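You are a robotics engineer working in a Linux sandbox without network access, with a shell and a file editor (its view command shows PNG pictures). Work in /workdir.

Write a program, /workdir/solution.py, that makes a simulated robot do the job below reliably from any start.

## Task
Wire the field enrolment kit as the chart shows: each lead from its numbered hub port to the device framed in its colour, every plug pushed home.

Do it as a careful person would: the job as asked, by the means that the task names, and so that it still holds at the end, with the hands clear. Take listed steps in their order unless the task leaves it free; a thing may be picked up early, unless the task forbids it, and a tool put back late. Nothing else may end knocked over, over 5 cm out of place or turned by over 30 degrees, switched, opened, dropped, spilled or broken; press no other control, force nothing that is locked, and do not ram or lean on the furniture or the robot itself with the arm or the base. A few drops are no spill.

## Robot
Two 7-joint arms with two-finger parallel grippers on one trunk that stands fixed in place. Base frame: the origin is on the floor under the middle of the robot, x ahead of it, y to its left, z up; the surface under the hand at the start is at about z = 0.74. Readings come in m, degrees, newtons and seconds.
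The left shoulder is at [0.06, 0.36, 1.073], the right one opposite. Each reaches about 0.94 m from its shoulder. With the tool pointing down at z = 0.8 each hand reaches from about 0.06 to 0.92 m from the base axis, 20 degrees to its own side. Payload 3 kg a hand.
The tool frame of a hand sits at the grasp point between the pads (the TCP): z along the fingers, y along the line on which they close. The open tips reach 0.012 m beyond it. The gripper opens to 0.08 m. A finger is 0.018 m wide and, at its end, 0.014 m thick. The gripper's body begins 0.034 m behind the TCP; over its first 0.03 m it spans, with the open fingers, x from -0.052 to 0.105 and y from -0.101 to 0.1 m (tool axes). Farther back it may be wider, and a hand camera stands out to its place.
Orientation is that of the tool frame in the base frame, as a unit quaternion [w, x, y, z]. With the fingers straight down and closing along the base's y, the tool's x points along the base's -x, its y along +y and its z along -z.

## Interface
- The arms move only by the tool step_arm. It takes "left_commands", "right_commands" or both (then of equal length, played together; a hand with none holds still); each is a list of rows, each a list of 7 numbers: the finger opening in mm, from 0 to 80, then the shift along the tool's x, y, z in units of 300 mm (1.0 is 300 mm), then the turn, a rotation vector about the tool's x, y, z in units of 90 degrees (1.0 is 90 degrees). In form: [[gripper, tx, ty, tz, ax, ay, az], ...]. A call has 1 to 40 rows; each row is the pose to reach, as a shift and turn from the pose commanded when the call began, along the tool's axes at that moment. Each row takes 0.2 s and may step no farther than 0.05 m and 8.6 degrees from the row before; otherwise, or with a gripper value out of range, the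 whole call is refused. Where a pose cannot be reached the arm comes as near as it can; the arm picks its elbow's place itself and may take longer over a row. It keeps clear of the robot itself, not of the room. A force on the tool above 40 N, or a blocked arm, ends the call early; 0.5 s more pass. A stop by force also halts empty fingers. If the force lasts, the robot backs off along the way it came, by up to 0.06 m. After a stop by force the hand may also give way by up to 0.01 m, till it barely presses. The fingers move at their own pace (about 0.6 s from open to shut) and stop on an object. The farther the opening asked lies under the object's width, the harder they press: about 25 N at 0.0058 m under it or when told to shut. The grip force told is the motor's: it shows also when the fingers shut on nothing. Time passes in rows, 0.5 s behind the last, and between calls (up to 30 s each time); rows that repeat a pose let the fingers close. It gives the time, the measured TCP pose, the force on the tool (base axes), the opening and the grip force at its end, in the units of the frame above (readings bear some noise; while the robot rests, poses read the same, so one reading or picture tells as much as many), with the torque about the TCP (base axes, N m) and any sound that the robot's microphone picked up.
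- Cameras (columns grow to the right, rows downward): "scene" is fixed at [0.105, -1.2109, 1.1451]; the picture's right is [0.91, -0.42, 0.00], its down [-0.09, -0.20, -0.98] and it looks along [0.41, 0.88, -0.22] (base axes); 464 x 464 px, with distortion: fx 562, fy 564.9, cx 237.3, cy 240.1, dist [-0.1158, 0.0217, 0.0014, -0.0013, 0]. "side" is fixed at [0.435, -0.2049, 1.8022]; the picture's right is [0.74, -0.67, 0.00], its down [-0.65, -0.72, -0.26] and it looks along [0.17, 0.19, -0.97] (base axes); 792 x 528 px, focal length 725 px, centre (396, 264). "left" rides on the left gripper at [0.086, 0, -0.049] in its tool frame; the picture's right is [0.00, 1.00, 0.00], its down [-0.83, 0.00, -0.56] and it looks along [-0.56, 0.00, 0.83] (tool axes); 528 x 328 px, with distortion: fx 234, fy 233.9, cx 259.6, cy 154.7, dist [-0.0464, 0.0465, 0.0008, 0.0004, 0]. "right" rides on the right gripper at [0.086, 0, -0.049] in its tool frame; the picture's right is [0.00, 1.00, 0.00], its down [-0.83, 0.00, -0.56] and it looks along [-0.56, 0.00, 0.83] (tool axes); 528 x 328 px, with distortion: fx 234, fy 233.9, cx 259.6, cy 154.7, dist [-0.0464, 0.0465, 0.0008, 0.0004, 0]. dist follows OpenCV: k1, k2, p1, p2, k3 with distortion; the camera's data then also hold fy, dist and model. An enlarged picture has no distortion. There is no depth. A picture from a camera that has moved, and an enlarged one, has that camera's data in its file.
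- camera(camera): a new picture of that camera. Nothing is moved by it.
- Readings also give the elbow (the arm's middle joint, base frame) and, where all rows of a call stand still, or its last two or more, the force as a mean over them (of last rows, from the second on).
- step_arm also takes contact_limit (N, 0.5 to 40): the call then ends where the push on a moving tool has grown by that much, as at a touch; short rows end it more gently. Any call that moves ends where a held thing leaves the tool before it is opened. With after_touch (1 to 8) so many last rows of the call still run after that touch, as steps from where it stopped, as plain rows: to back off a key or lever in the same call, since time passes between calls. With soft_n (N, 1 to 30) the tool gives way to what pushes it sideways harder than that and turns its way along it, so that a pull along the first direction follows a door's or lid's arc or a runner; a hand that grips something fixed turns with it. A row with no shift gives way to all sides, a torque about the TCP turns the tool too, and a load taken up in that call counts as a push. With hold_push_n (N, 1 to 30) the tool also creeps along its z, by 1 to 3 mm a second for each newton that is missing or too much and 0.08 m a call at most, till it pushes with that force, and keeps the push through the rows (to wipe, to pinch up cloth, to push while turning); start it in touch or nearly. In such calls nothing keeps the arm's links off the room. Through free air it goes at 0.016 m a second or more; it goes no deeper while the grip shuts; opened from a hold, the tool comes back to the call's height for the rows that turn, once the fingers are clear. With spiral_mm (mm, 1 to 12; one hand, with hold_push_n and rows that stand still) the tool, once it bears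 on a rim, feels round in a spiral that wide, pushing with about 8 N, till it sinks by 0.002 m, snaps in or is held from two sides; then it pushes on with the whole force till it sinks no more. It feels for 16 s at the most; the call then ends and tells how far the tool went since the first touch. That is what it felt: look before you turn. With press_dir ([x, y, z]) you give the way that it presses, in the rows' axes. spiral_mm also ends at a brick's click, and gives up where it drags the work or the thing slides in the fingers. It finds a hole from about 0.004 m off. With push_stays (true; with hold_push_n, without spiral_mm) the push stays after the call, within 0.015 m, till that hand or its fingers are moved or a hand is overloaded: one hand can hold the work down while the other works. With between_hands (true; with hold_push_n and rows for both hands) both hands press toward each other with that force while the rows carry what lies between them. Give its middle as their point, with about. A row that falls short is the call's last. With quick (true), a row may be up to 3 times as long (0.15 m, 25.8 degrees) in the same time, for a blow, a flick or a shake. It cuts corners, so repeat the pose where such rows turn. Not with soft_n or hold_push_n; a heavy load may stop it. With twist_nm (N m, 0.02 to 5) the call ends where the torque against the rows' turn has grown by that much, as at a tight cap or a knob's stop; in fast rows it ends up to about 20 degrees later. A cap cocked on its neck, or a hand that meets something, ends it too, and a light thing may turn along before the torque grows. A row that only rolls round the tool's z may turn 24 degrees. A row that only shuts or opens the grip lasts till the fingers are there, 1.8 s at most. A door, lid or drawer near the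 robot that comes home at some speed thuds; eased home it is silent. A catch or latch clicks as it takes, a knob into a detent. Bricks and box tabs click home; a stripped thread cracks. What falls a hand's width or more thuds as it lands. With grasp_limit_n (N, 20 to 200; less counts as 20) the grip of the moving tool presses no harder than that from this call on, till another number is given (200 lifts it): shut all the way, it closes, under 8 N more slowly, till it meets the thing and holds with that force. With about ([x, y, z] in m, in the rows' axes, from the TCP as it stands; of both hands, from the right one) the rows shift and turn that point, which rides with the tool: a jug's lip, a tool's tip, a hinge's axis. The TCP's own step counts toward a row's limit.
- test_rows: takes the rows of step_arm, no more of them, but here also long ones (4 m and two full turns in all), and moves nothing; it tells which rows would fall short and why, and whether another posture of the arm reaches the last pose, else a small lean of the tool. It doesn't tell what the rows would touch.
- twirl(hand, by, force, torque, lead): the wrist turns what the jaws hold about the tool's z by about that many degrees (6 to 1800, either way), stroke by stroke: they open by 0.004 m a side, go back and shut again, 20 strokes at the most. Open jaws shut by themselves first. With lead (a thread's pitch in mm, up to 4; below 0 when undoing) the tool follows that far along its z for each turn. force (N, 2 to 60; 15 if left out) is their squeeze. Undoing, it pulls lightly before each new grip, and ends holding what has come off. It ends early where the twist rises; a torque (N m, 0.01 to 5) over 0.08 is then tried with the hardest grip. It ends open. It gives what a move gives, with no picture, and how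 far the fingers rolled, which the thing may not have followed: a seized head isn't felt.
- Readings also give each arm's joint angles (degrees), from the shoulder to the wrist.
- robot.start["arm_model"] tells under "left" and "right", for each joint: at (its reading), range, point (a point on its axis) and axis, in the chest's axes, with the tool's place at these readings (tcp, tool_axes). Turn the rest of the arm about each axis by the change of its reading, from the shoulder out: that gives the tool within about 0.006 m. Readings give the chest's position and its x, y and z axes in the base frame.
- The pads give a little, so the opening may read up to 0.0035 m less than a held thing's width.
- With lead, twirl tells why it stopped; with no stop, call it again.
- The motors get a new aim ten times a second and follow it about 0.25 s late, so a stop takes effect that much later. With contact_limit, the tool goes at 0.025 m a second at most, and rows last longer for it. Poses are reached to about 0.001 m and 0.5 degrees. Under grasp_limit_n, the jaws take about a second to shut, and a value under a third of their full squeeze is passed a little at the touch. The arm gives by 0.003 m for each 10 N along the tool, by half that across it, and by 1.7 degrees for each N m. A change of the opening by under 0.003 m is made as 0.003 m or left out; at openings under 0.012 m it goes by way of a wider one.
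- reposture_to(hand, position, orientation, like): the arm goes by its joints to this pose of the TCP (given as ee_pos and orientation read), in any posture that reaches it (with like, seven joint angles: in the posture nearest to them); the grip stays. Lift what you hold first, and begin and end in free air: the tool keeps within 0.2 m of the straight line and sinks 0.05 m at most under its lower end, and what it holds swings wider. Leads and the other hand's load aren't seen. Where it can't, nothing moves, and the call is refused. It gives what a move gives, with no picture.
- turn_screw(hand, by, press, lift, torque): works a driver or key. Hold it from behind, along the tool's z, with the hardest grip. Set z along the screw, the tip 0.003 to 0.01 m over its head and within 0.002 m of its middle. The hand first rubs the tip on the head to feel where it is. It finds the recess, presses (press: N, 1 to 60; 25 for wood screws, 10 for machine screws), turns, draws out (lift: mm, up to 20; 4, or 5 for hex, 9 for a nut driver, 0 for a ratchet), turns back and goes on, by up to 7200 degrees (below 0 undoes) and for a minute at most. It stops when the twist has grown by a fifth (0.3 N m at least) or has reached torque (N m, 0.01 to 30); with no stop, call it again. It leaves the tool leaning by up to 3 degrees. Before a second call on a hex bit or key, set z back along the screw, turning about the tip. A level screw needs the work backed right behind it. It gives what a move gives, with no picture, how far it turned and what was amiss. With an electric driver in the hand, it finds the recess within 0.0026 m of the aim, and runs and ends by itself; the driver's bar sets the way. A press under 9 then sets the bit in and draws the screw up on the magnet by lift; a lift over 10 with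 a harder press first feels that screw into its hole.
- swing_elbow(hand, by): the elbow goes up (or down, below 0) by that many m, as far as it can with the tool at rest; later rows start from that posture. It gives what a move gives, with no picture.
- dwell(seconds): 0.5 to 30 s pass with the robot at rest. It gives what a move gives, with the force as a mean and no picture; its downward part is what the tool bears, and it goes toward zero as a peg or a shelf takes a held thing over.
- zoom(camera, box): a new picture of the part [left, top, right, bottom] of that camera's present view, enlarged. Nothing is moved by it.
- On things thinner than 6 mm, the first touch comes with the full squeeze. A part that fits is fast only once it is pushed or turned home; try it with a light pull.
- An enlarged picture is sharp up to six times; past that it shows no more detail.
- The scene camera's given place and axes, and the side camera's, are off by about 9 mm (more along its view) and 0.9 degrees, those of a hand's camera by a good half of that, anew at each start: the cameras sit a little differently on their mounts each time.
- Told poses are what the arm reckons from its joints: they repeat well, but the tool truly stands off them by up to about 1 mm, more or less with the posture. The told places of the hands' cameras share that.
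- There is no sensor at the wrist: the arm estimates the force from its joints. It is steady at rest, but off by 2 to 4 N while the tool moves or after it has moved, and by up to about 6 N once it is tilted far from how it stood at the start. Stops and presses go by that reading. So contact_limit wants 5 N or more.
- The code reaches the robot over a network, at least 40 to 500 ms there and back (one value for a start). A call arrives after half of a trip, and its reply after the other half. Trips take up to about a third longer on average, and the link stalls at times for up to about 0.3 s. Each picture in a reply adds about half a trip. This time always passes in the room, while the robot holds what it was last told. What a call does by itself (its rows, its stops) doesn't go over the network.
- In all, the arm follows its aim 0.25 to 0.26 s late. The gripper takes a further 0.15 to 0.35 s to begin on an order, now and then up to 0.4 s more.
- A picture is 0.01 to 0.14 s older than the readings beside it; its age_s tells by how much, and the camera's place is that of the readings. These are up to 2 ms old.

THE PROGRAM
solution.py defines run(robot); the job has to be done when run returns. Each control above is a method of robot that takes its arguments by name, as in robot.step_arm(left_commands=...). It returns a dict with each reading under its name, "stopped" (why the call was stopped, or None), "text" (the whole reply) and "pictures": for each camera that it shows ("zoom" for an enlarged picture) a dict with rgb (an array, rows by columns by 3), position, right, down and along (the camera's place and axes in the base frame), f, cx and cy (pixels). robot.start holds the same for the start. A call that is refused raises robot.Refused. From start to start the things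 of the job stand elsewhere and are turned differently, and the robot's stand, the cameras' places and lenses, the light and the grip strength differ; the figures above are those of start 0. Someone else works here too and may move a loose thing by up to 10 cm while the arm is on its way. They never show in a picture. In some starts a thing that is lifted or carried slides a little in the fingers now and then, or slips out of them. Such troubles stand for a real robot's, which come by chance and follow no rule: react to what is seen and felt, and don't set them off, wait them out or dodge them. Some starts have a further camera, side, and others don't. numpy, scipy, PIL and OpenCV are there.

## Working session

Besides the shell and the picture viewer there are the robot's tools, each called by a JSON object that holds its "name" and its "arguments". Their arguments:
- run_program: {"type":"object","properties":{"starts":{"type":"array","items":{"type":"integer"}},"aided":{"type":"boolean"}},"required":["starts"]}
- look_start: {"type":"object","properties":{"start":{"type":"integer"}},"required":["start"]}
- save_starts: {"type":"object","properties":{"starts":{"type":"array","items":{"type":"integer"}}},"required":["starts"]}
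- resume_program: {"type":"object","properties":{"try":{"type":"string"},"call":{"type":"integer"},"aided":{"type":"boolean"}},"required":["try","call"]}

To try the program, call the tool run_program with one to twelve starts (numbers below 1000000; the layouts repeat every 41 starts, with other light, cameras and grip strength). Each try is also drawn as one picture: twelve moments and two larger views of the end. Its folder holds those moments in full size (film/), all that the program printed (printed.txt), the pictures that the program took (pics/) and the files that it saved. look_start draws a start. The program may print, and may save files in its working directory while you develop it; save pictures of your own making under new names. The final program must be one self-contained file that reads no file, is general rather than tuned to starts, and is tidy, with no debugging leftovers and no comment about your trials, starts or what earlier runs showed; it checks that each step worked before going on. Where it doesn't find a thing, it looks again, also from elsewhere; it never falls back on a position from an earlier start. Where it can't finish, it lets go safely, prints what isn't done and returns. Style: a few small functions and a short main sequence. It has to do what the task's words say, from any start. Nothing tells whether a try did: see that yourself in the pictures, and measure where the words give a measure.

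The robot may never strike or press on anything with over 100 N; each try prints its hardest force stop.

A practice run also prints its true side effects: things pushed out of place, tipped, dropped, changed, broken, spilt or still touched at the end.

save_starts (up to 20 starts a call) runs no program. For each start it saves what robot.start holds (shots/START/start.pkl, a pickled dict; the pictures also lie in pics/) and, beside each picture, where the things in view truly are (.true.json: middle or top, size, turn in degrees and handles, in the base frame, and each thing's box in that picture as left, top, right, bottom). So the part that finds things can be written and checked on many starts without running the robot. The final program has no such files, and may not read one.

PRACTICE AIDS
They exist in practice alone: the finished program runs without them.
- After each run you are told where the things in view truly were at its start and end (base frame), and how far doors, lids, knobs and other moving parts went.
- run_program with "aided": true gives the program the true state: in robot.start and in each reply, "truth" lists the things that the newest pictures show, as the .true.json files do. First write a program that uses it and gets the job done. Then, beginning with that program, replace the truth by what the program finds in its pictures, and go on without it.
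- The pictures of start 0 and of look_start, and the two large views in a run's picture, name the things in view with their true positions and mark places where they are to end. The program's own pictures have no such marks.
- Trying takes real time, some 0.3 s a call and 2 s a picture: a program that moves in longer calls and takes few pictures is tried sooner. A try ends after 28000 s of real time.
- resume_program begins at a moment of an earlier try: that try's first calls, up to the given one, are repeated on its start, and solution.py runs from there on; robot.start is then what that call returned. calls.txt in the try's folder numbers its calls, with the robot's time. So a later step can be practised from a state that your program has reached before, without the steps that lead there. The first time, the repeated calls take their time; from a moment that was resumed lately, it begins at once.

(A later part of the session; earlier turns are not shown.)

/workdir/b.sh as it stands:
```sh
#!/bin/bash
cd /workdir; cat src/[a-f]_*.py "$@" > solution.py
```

```bash
cd /workdir && for s in 449 428 437; do echo == $s; ls runs/044_start$s/pics | grep png | sort -n | tr '\n' ' ' | sed 's/.png//g'; echo; done; cat runs/044_start449/pics/$(ls runs/044_start449/pics | grep json | sort -n | tail -1); cat st.sh; cat ed.py
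```

```text
== 449
000_left 000_right 000_scene 000_side 004_zoom 006_zoom 008_zoom 011_zoom 013_zoom 018_zoom 020_zoom 022_zoom 025_zoom 027_zoom 029_right 033_zoom 037_zoom 040_right 042_left 046_left 049_zoom 065_left 068_right 072_left 076_zoom 089_right 091_left 095_left 097_zoom 109_left 114_right 118_left 120_zoom 127_left 129_right 133_left 135_zoom 142_left 144_right 150_left 153_zoom 164_left 166_right 170_left 173_zoom 185_right 187_left 190_left 194_zoom 205_right 207_left 210_left 214_zoom 225_right 227_left 230_left 236_zoom 246_right 249_left 252_left 254_zoom 260_zoom 271_left 275_right 278_left 282_zoom 292_right 295_left 298_left 301_zoom 314_left 316_right 319_left 321_zoom 332_left 334_right 337_left 339_left 341_right 343_left 345_right 349_zoom 355_zoom 366_right 368_left 372_left 374_zoom 376_zoom 382_zoom 392_left 397_right 400_left 403_zoom 409_zoom 421_right 425_left 428_left 431_zoom 437_zoom 449_right 451_left 454_left 456_zoom 462_zoom 473_left 477_right 480_left 482_zoom 484_zoom 492_zoom 502_right 506_left 509_left 511_zoom 523_right 525_left 528_left 530_zoom 536_zoom 547_left 549_right 552_left 554_zoom 561_zoom 572_right 575_left 578_left 580_zoom 586_zoom 598_left 600_right 604_left 606_zoom 613_zoom 623_right 625_left 628_left 631_zoom 637_zoom 649_left 651_right 654_left 657_zoom 659_right 661_left 665_left 667_zoom 670_right 672_left 675_left 677_zoom 683_zoom 693_left 698_right 701_left 
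== 428
000_left 000_right 000_scene 000_side 004_zoom 006_zoom 008_zoom 011_zoom 013_zoom 017_zoom 020_zoom 022_zoom 024_zoom 027_zoom 029_right 033_zoom 037_zoom 040_right 042_left 046_left 049_zoom 065_left 068_right 072_left 076_zoom 094_right 096_left 100_left 102_zoom 114_left 117_right 120_left 124_zoom 135_right 137_left 141_left 147_zoom 158_right 162_left 166_left 168_zoom 179_left 181_right 184_left 188_zoom 199_right 201_left 204_left 207_zoom 213_zoom 224_left 228_right 231_left 235_zoom 247_left 249_right 252_left 255_zoom 266_zoom 269_left 272_right 275_left 277_zoom 289_zoom 301_left 303_right 306_left 308_zoom 319_zoom 322_right 326_left 329_left 333_zoom 344_left 348_right 352_left 355_zoom 365_right 367_left 371_left 373_zoom 383_zoom 385_left 387_right 391_left 394_zoom 405_left 410_right 413_left 415_zoom 425_left 427_right 430_left 433_zoom 439_zoom 449_left 451_right 454_left 457_zoom 464_zoom 474_right 476_left 479_left 482_zoom 493_right 495_left 498_left 501_zoom 511_zoom 525_left 527_right 532_left 535_zoom 542_zoom 552_right 554_left 557_left 562_zoom 568_zoom 581_left 583_right 586_left 588_zoom 594_zoom 605_right 608_left 611_left 613_zoom 619_zoom 633_left 635_right 639_left 643_zoom 650_zoom 657_zoom 665_right 667_left 671_left 673_zoom 679_zoom 690_left 692_right 695_left 697_zoom 705_zoom 716_right 718_left 721_left 723_zoom 729_zoom 742_left 744_right 747_left 749_zoom 756_zoom 768_right 770_left 773_left 775_zoom 782_zoom 792_left 794_right 797_left 799_zoom 806_zoom 818_right 820_left 823_left 826_zoom 839_right 843_left 846_left 849_zoom 855_zoom 866_right 868_left 871_left 874_zoom 885_left 887_right 890_left 
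== 437
000_left 000_right 000_scene 000_side 004_zoom 006_zoom 008_zoom 011_zoom 013_zoom 017_zoom 020_zoom 022_zoom 024_zoom 027_zoom 029_right 033_zoom 037_zoom 040_right 042_left 046_left 050_zoom 063_right 066_left 070_left 072_zoom 085_left 090_right 093_left 096_zoom 107_left 110_right 113_left 117_zoom 129_right 131_left 135_left 137_zoom 149_left 151_right 154_left 158_zoom 170_right 172_left 175_left 179_zoom 190_right 192_left 195_left 198_zoom 200_zoom 206_zoom 219_right 221_left 224_left 227_zoom 240_zoom 252_right 254_left 257_left 259_zoom 266_zoom 277_left 279_right 282_left 285_zoom 296_zoom 298_right 301_left 304_left 307_zoom 319_left 321_right 324_left 326_zoom 333_zoom 345_left 348_right 351_left 353_zoom 365_right 367_left 370_left 372_zoom 374_zoom 380_zoom 393_left 395_right 398_left 400_left 405_right 407_left 409_right 412_zoom 414_zoom 424_left 426_right 430_left 433_zoom 443_right 445_left 449_left 451_zoom 461_left 463_right 466_left 470_zoom 476_zoom 487_right 489_left 492_left 496_zoom 502_zoom 513_right 515_left 518_left 521_zoom 532_zoom 535_left 537_right 540_left 542_zoom 548_zoom 559_left 562_right 565_left 568_zoom 578_zoom 590_left 592_right 597_left 600_zoom 610_zoom 622_left 624_right 627_left 630_zoom 636_zoom 647_right 649_left 653_left 655_zoom 668_right 670_left 675_left 678_zoom 685_zoom 697_left 699_right 702_left 704_zoom 710_zoom 720_left 722_right 726_left 729_zoom 739_zoom 749_right 751_left 753_zoom 763_zoom 774_left 776_right 778_zoom 788_zoom 798_left 800_right 802_zoom 813_zoom 823_left 825_right 827_zoom 837_zoom 847_left 849_right 851_zoom 862_zoom 872_left 874_right 876_zoom 882_zoom 892_left 894_right 896_zoom 903_zoom 913_right 915_left 917_zoom 923_zoom 933_left 935_right 937_zoom 943_zoom 953_left 955_right 958_zoom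 964_zoom 974_right 976_left 978_zoom 984_zoom 995_left 997_right 999_zoom 1009_zoom 1011_left 1014_right 1016_zoom 1026_zoom 1036_left 1038_right 1040_zoom 1050_zoom 1052_left 1054_right 1056_zoom 1067_zoom 1069_left 1071_right 1073_zoom 1083_zoom 1093_left 1095_right 1097_zoom 1107_zoom 1109_zoom 1111_left 1113_right 1115_zoom 1125_zoom 1136_left 1138_right 1140_zoom 1150_zoom 1152_left 1154_right 1156_zoom 1158_zoom 1168_zoom 1178_left 1180_right 1182_zoom 1192_zoom 1194_left 1197_right 1199_zoom 1201_zoom 1211_zoom 1221_left 1223_right 1225_zoom 1235_zoom 1237_left 1239_right 1241_zoom 1244_zoom 1247_zoom 1261_right 1263_left 1265_zoom 1268_zoom 1272_zoom 
{"position": [0.463, 0.049, 1.0497], "right": [-0.0004, 1.0, -0.0011], "down": [0.9437, 0.0009, 0.3308], "along": [0.3308, -0.0009, -0.9437], "f": 234.0, "cx": 259.6, "cy": 154.7, "fy": 233.9, "dist": [-0.0464, 0.0465, 0.0008, 0.0004, 0], "model": "radial", "age_s": 0.093}#!/bin/bash
# st.sh RUN CALL [extra files]: build solution.py for a resume from that survey
cd /workdir; r=$(ls -d runs/$1*|head -1); n=$2; shift; shift
python3 - <<P > src/xstate.py
import pickle,base64
st=pickle.load(open('$r/s%03d.pkl'%$n,'rb')); st['n']=$n; st.pop('plugs',None)
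print('STATE = %r'%base64.b64encode(pickle.dumps(st)).decode())
P
./b.sh src/xdev.py src/xstate.py "$@"
def sub(f,a,b,n=1):
    f='src/'+{'a':'a_base','b':'b_kit','c':'c_scene','d':'d_act','e':'e_plan','x':'xdev'}[f]+'.py'
    s=open(f).read(); assert s.count(a)>=1,(f,a); assert n==0 or s.count(a)==n,(s.count(a),a); open(f,'w').write(s.replace(a,b))
def func(f,name,text):
    "replace a top-level function/class or a method"
    import re
    f='src/'+{'a':'a_base','b':'b_kit','c':'c_scene','d':'d_act','e':'e_plan','x':'xdev'}[f]+'.py'
    L=open(f).read().split('\n')
    i=[k for k,l in enumerate(L) if re.match(r'\s*(def|class) %s\b'%name,l)]; assert len(i)==1,(name,i); i=i[0]
    ind=len(L[i])-len(L[i].lstrip()); j=i+1
    while j<len(L) and (not L[j].strip() or len(L[j])-len(L[j].lstrip())>ind): j+=1
    while not L[j-1].strip(): j-=1
    L[i:j]=text.strip('\n').split('\n') if text.strip() else []
    open(f,'w').write('\n'.join(L))
```

View /workdir/runs/044_start449/film.png

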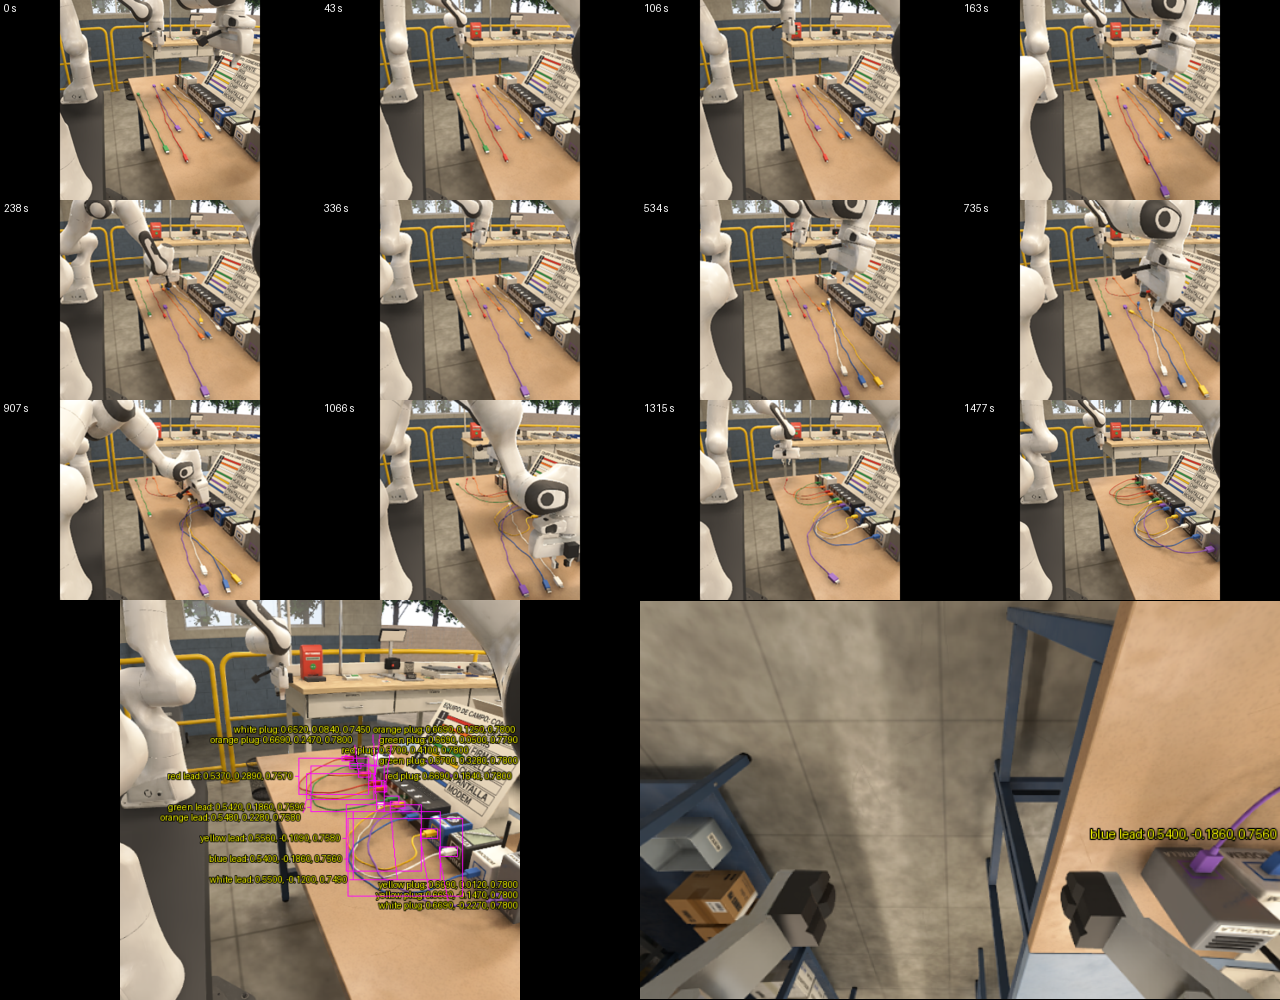

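```bash
cd /workdir && cat > pm.py <<'E'
"""pm.py RUN cols width n n n ... : montage of a run's pictures; n:l,t,r,b crops"""
import sys,glob
from PIL import Image, ImageDraw
r=glob.glob('runs/%s'%sys.argv[1])[0]; cols=int(sys.argv[2]); W=int(sys.argv[3]); H=int(W*0.66); a=sys.argv[4:]
crop=None; ims=[]
for n in a:
    if ',' in n: crop=tuple(map(int,n.split(','))); continue
    if n=='-': crop=None; continue
    p=glob.glob(r+'/pics/%03d_*.png'%int(n))[0]
    im=Image.open(p).convert('RGB').rotate(180)
    if crop and 'zoom' not in p: im=im.crop(crop)
    im=im.resize((W,H),Image.LANCZOS); ImageDraw.Draw(im).text((4,H-14),p.split('/')[-1],fill=(0,0,0)); ims.append(im)
M=Image.new('RGB',(cols*W,H*((len(ims)+cols-1)//cols)))
for i,im in enumerate(ims): M.paste(im,(i%cols*W,i//cols*H))
M.save('v/m.png')
E
python3 pm.py 044_start449 4 400 140,40,400,212 454 456 462 480 482 484 492 509 511 528 530 552 578 628 654 657 665 667 675 701
```

```text
(no output)
```

View /workdir/v/m.png

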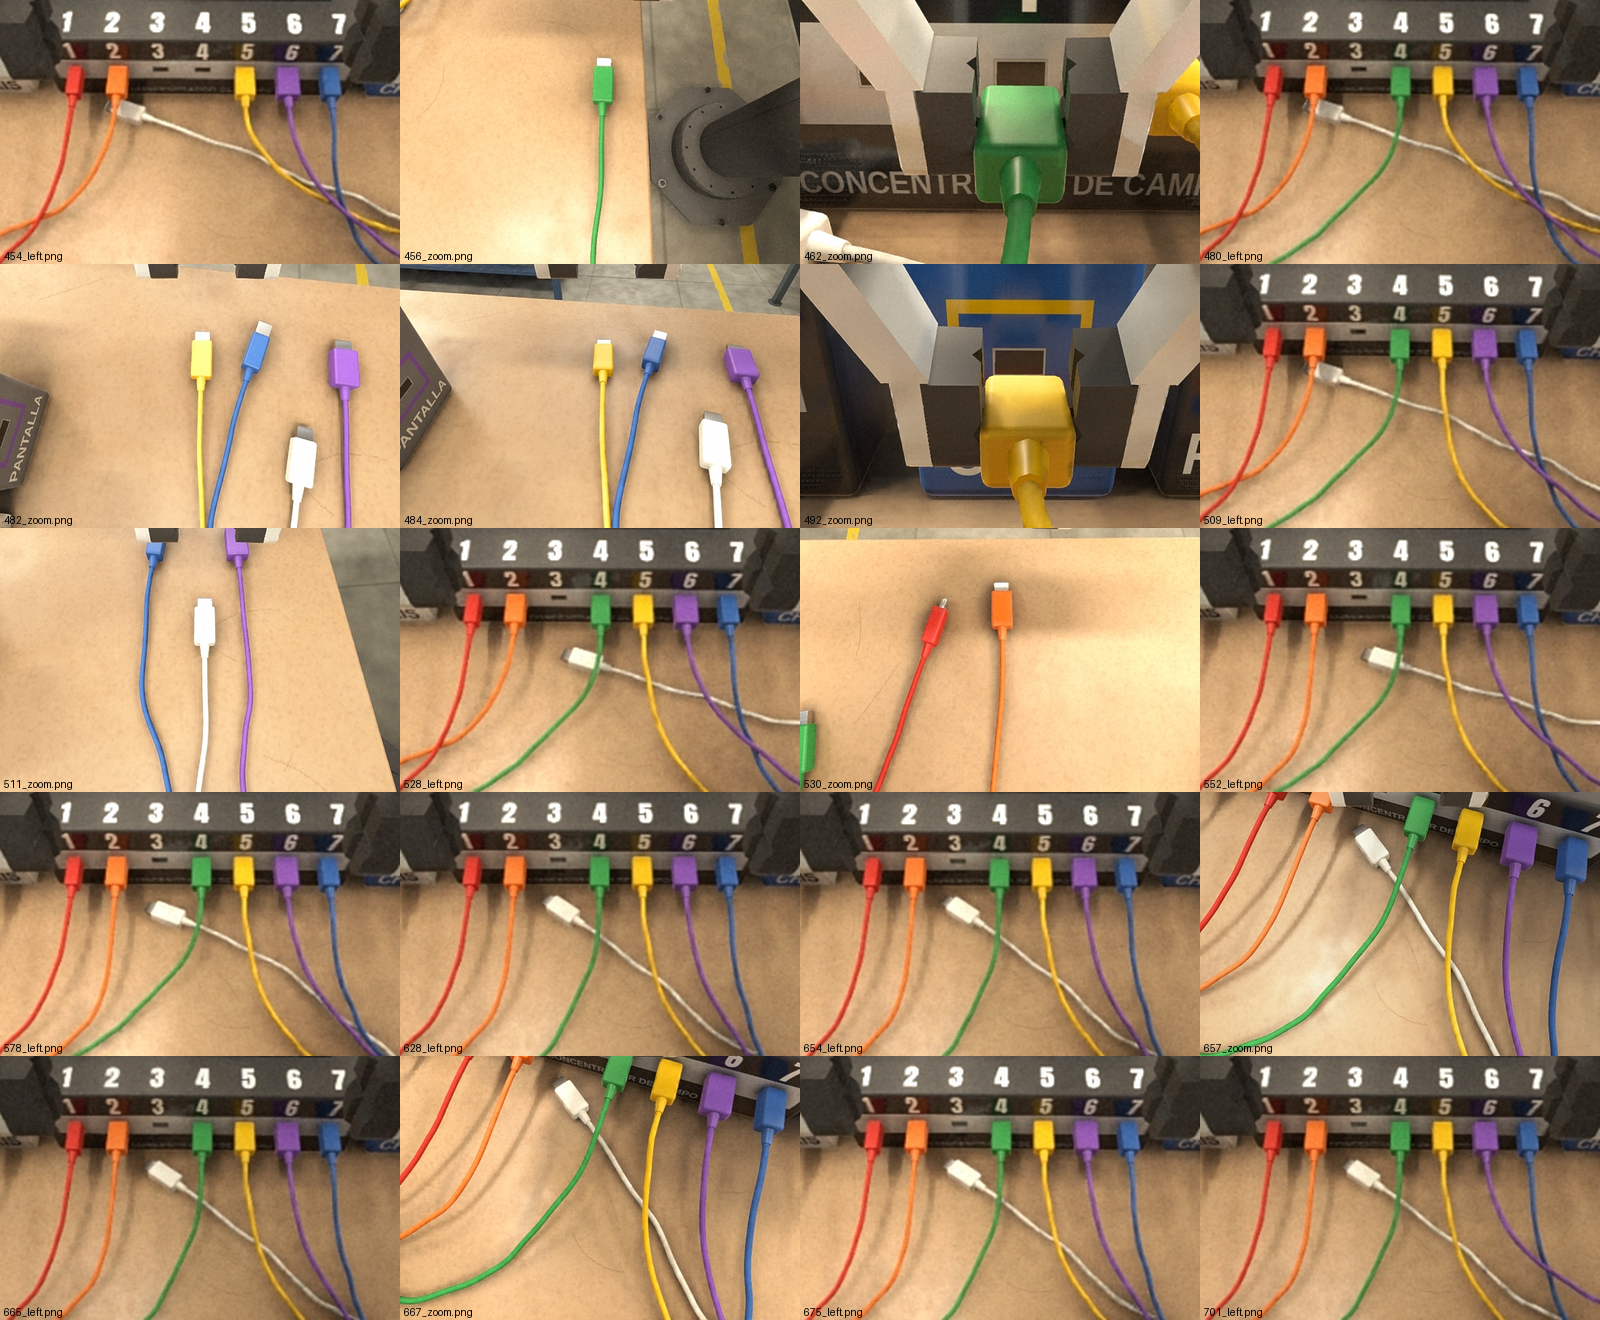

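```bash
cd /workdir && python3 pm.py 044_start449 4 400 100,40,440,264 278 298 319 321 337 349 372 374 376 382 400 403 409 428 431 437; awk '$1>=270 && $1<=345' runs/044_start449/calls.txt | awk '{printf "%s:%s%s ", $1,$2,($4=="step_arm"?"":$4)}'
```

```text
270:669.9camera 271:674.4 272:674.5camera 273:678.3 274:681.0 275:681.1camera 276:685.7 277:685.9zoom 278:689.1 279:690.4 280:691.8 281:693.3 282:696.9 283:699.1 284:701.0 285:702.2 286:705.1 287:705.2camera 288:709.3 289:709.4camera 290:714.0 291:716.7 292:716.9camera 293:720.6 294:720.7camera 295:724.9 296:725.1camera 297:727.7 298:727.9camera 299:730.6 300:730.8camera 301:734.9 302:739.1 303:739.3zoom 304:742.0 305:743.4 306:745.0 307:746.5 308:750.1 309:750.3zoom 310:751.7 311:754.1 312:755.3 313:756.4 314:757.4 315:758.5 316:759.4 317:760.7 318:761.7 319:764.2 320:764.4camera 321:768.1 322:768.3camera 323:772.7 324:775.3 325:775.5camera 326:781.8 327:782.0zoom 328:784.3 329:784.5zoom 330:786.8 331:788.0 332:789.5 333:790.9 334:795.4 335:795.5zoom 336:797.0 337:798.9 338:800.2 339:801.3 340:802.4 341:803.2 342:804.5 343:805.7 344:808.4 345:808.5camera 
```

View /workdir/v/m.png

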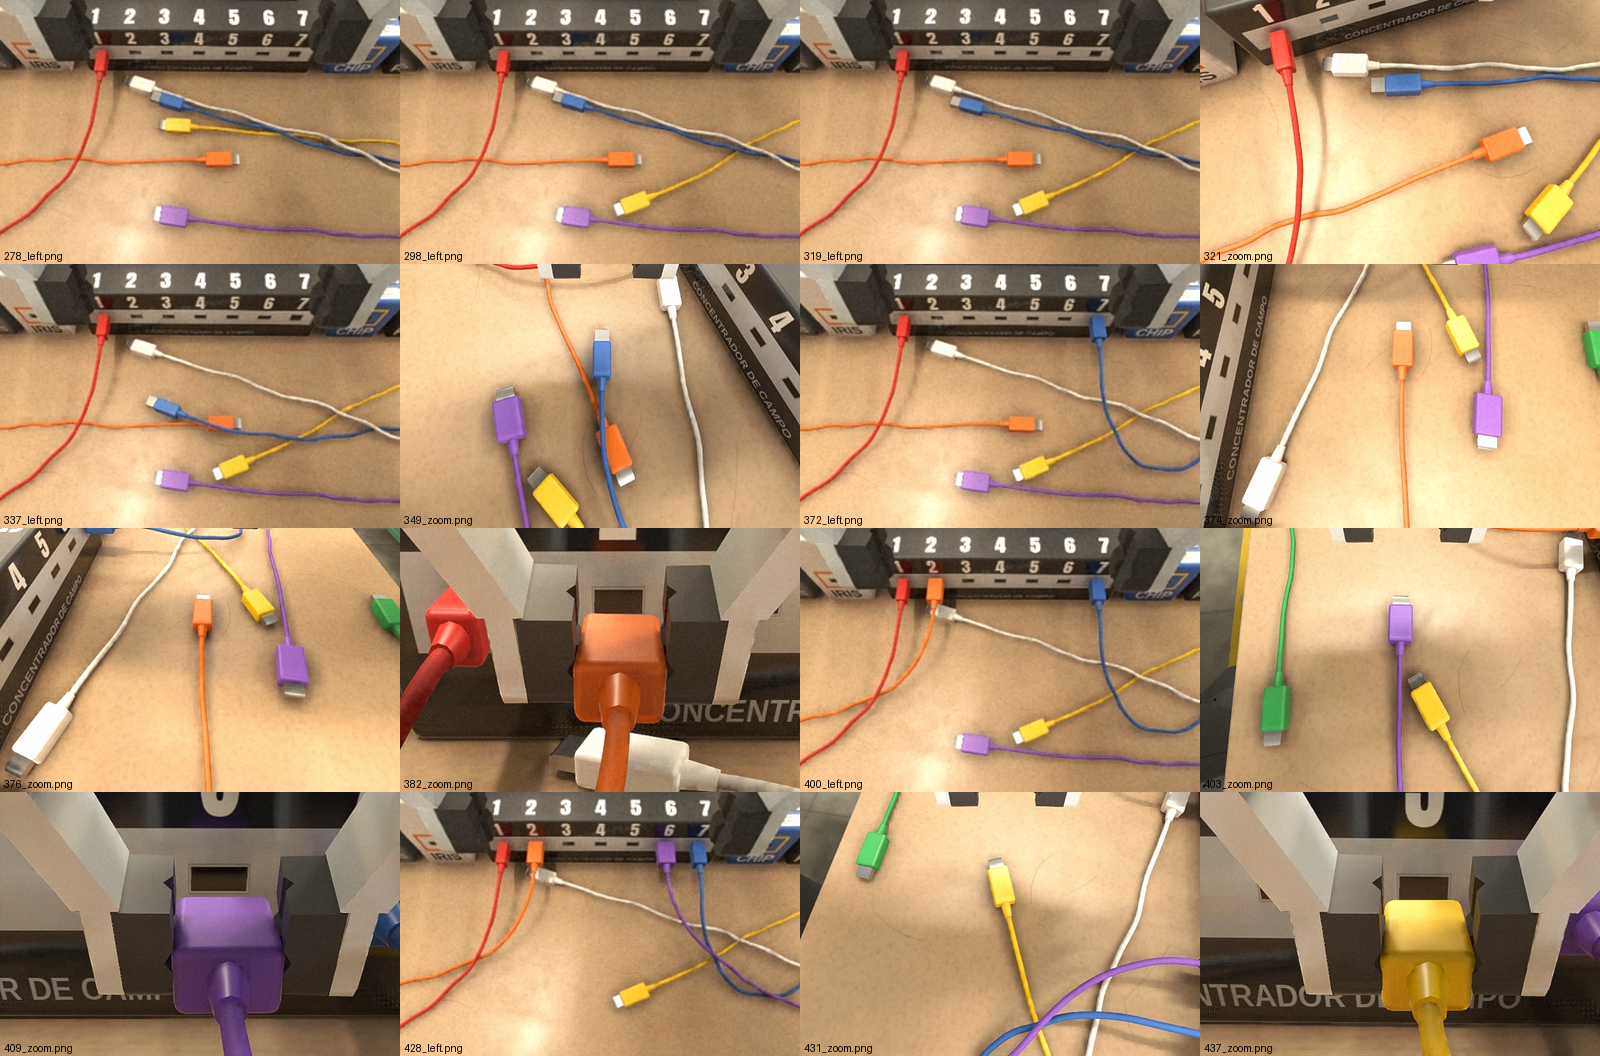

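```bash
cd /workdir && python3 pm.py 044_start428 4 400 60,40,480,317 557 586 611 639 671 695 721 747 773 797 823 826 846 871 874 890
```

```text
(no output)
```

View /workdir/v/m.png

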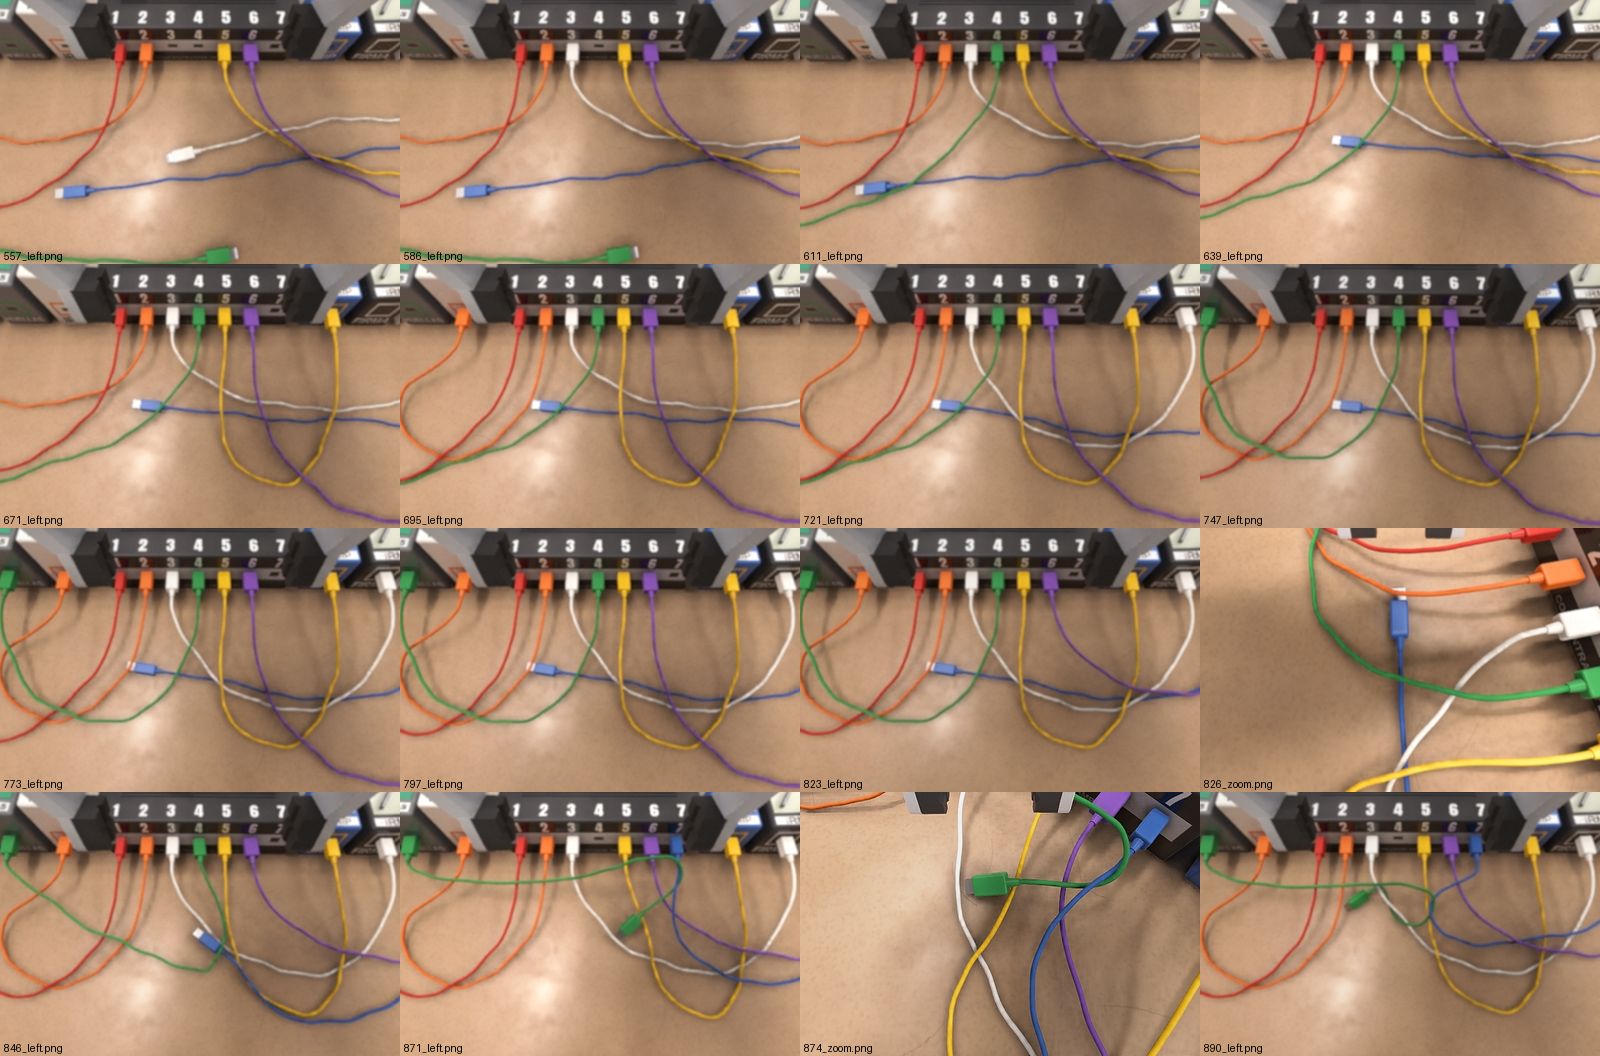

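```bash
cd /workdir && python3 pm.py 044_start428 5 330 60,40,480,317 231 235 252 255 266 275 277 289 306 308 319 329 333 352 355 371 373 383 391 394 413 415 430 433 439 454 457 464 479 482 498 501 511 532 535; cp v/m.png v/m1.png; python3 pm.py 044_start437 5 330 400 412 430 433 449 451 466 470 492 496 518 521 532 540 542 565 568 578 597 600 610 630 655 678 704 729 739 753 763 778 788 999 1009 1016 1026 1040 1050 1225 1235 1247
```

```text
(no output)
```

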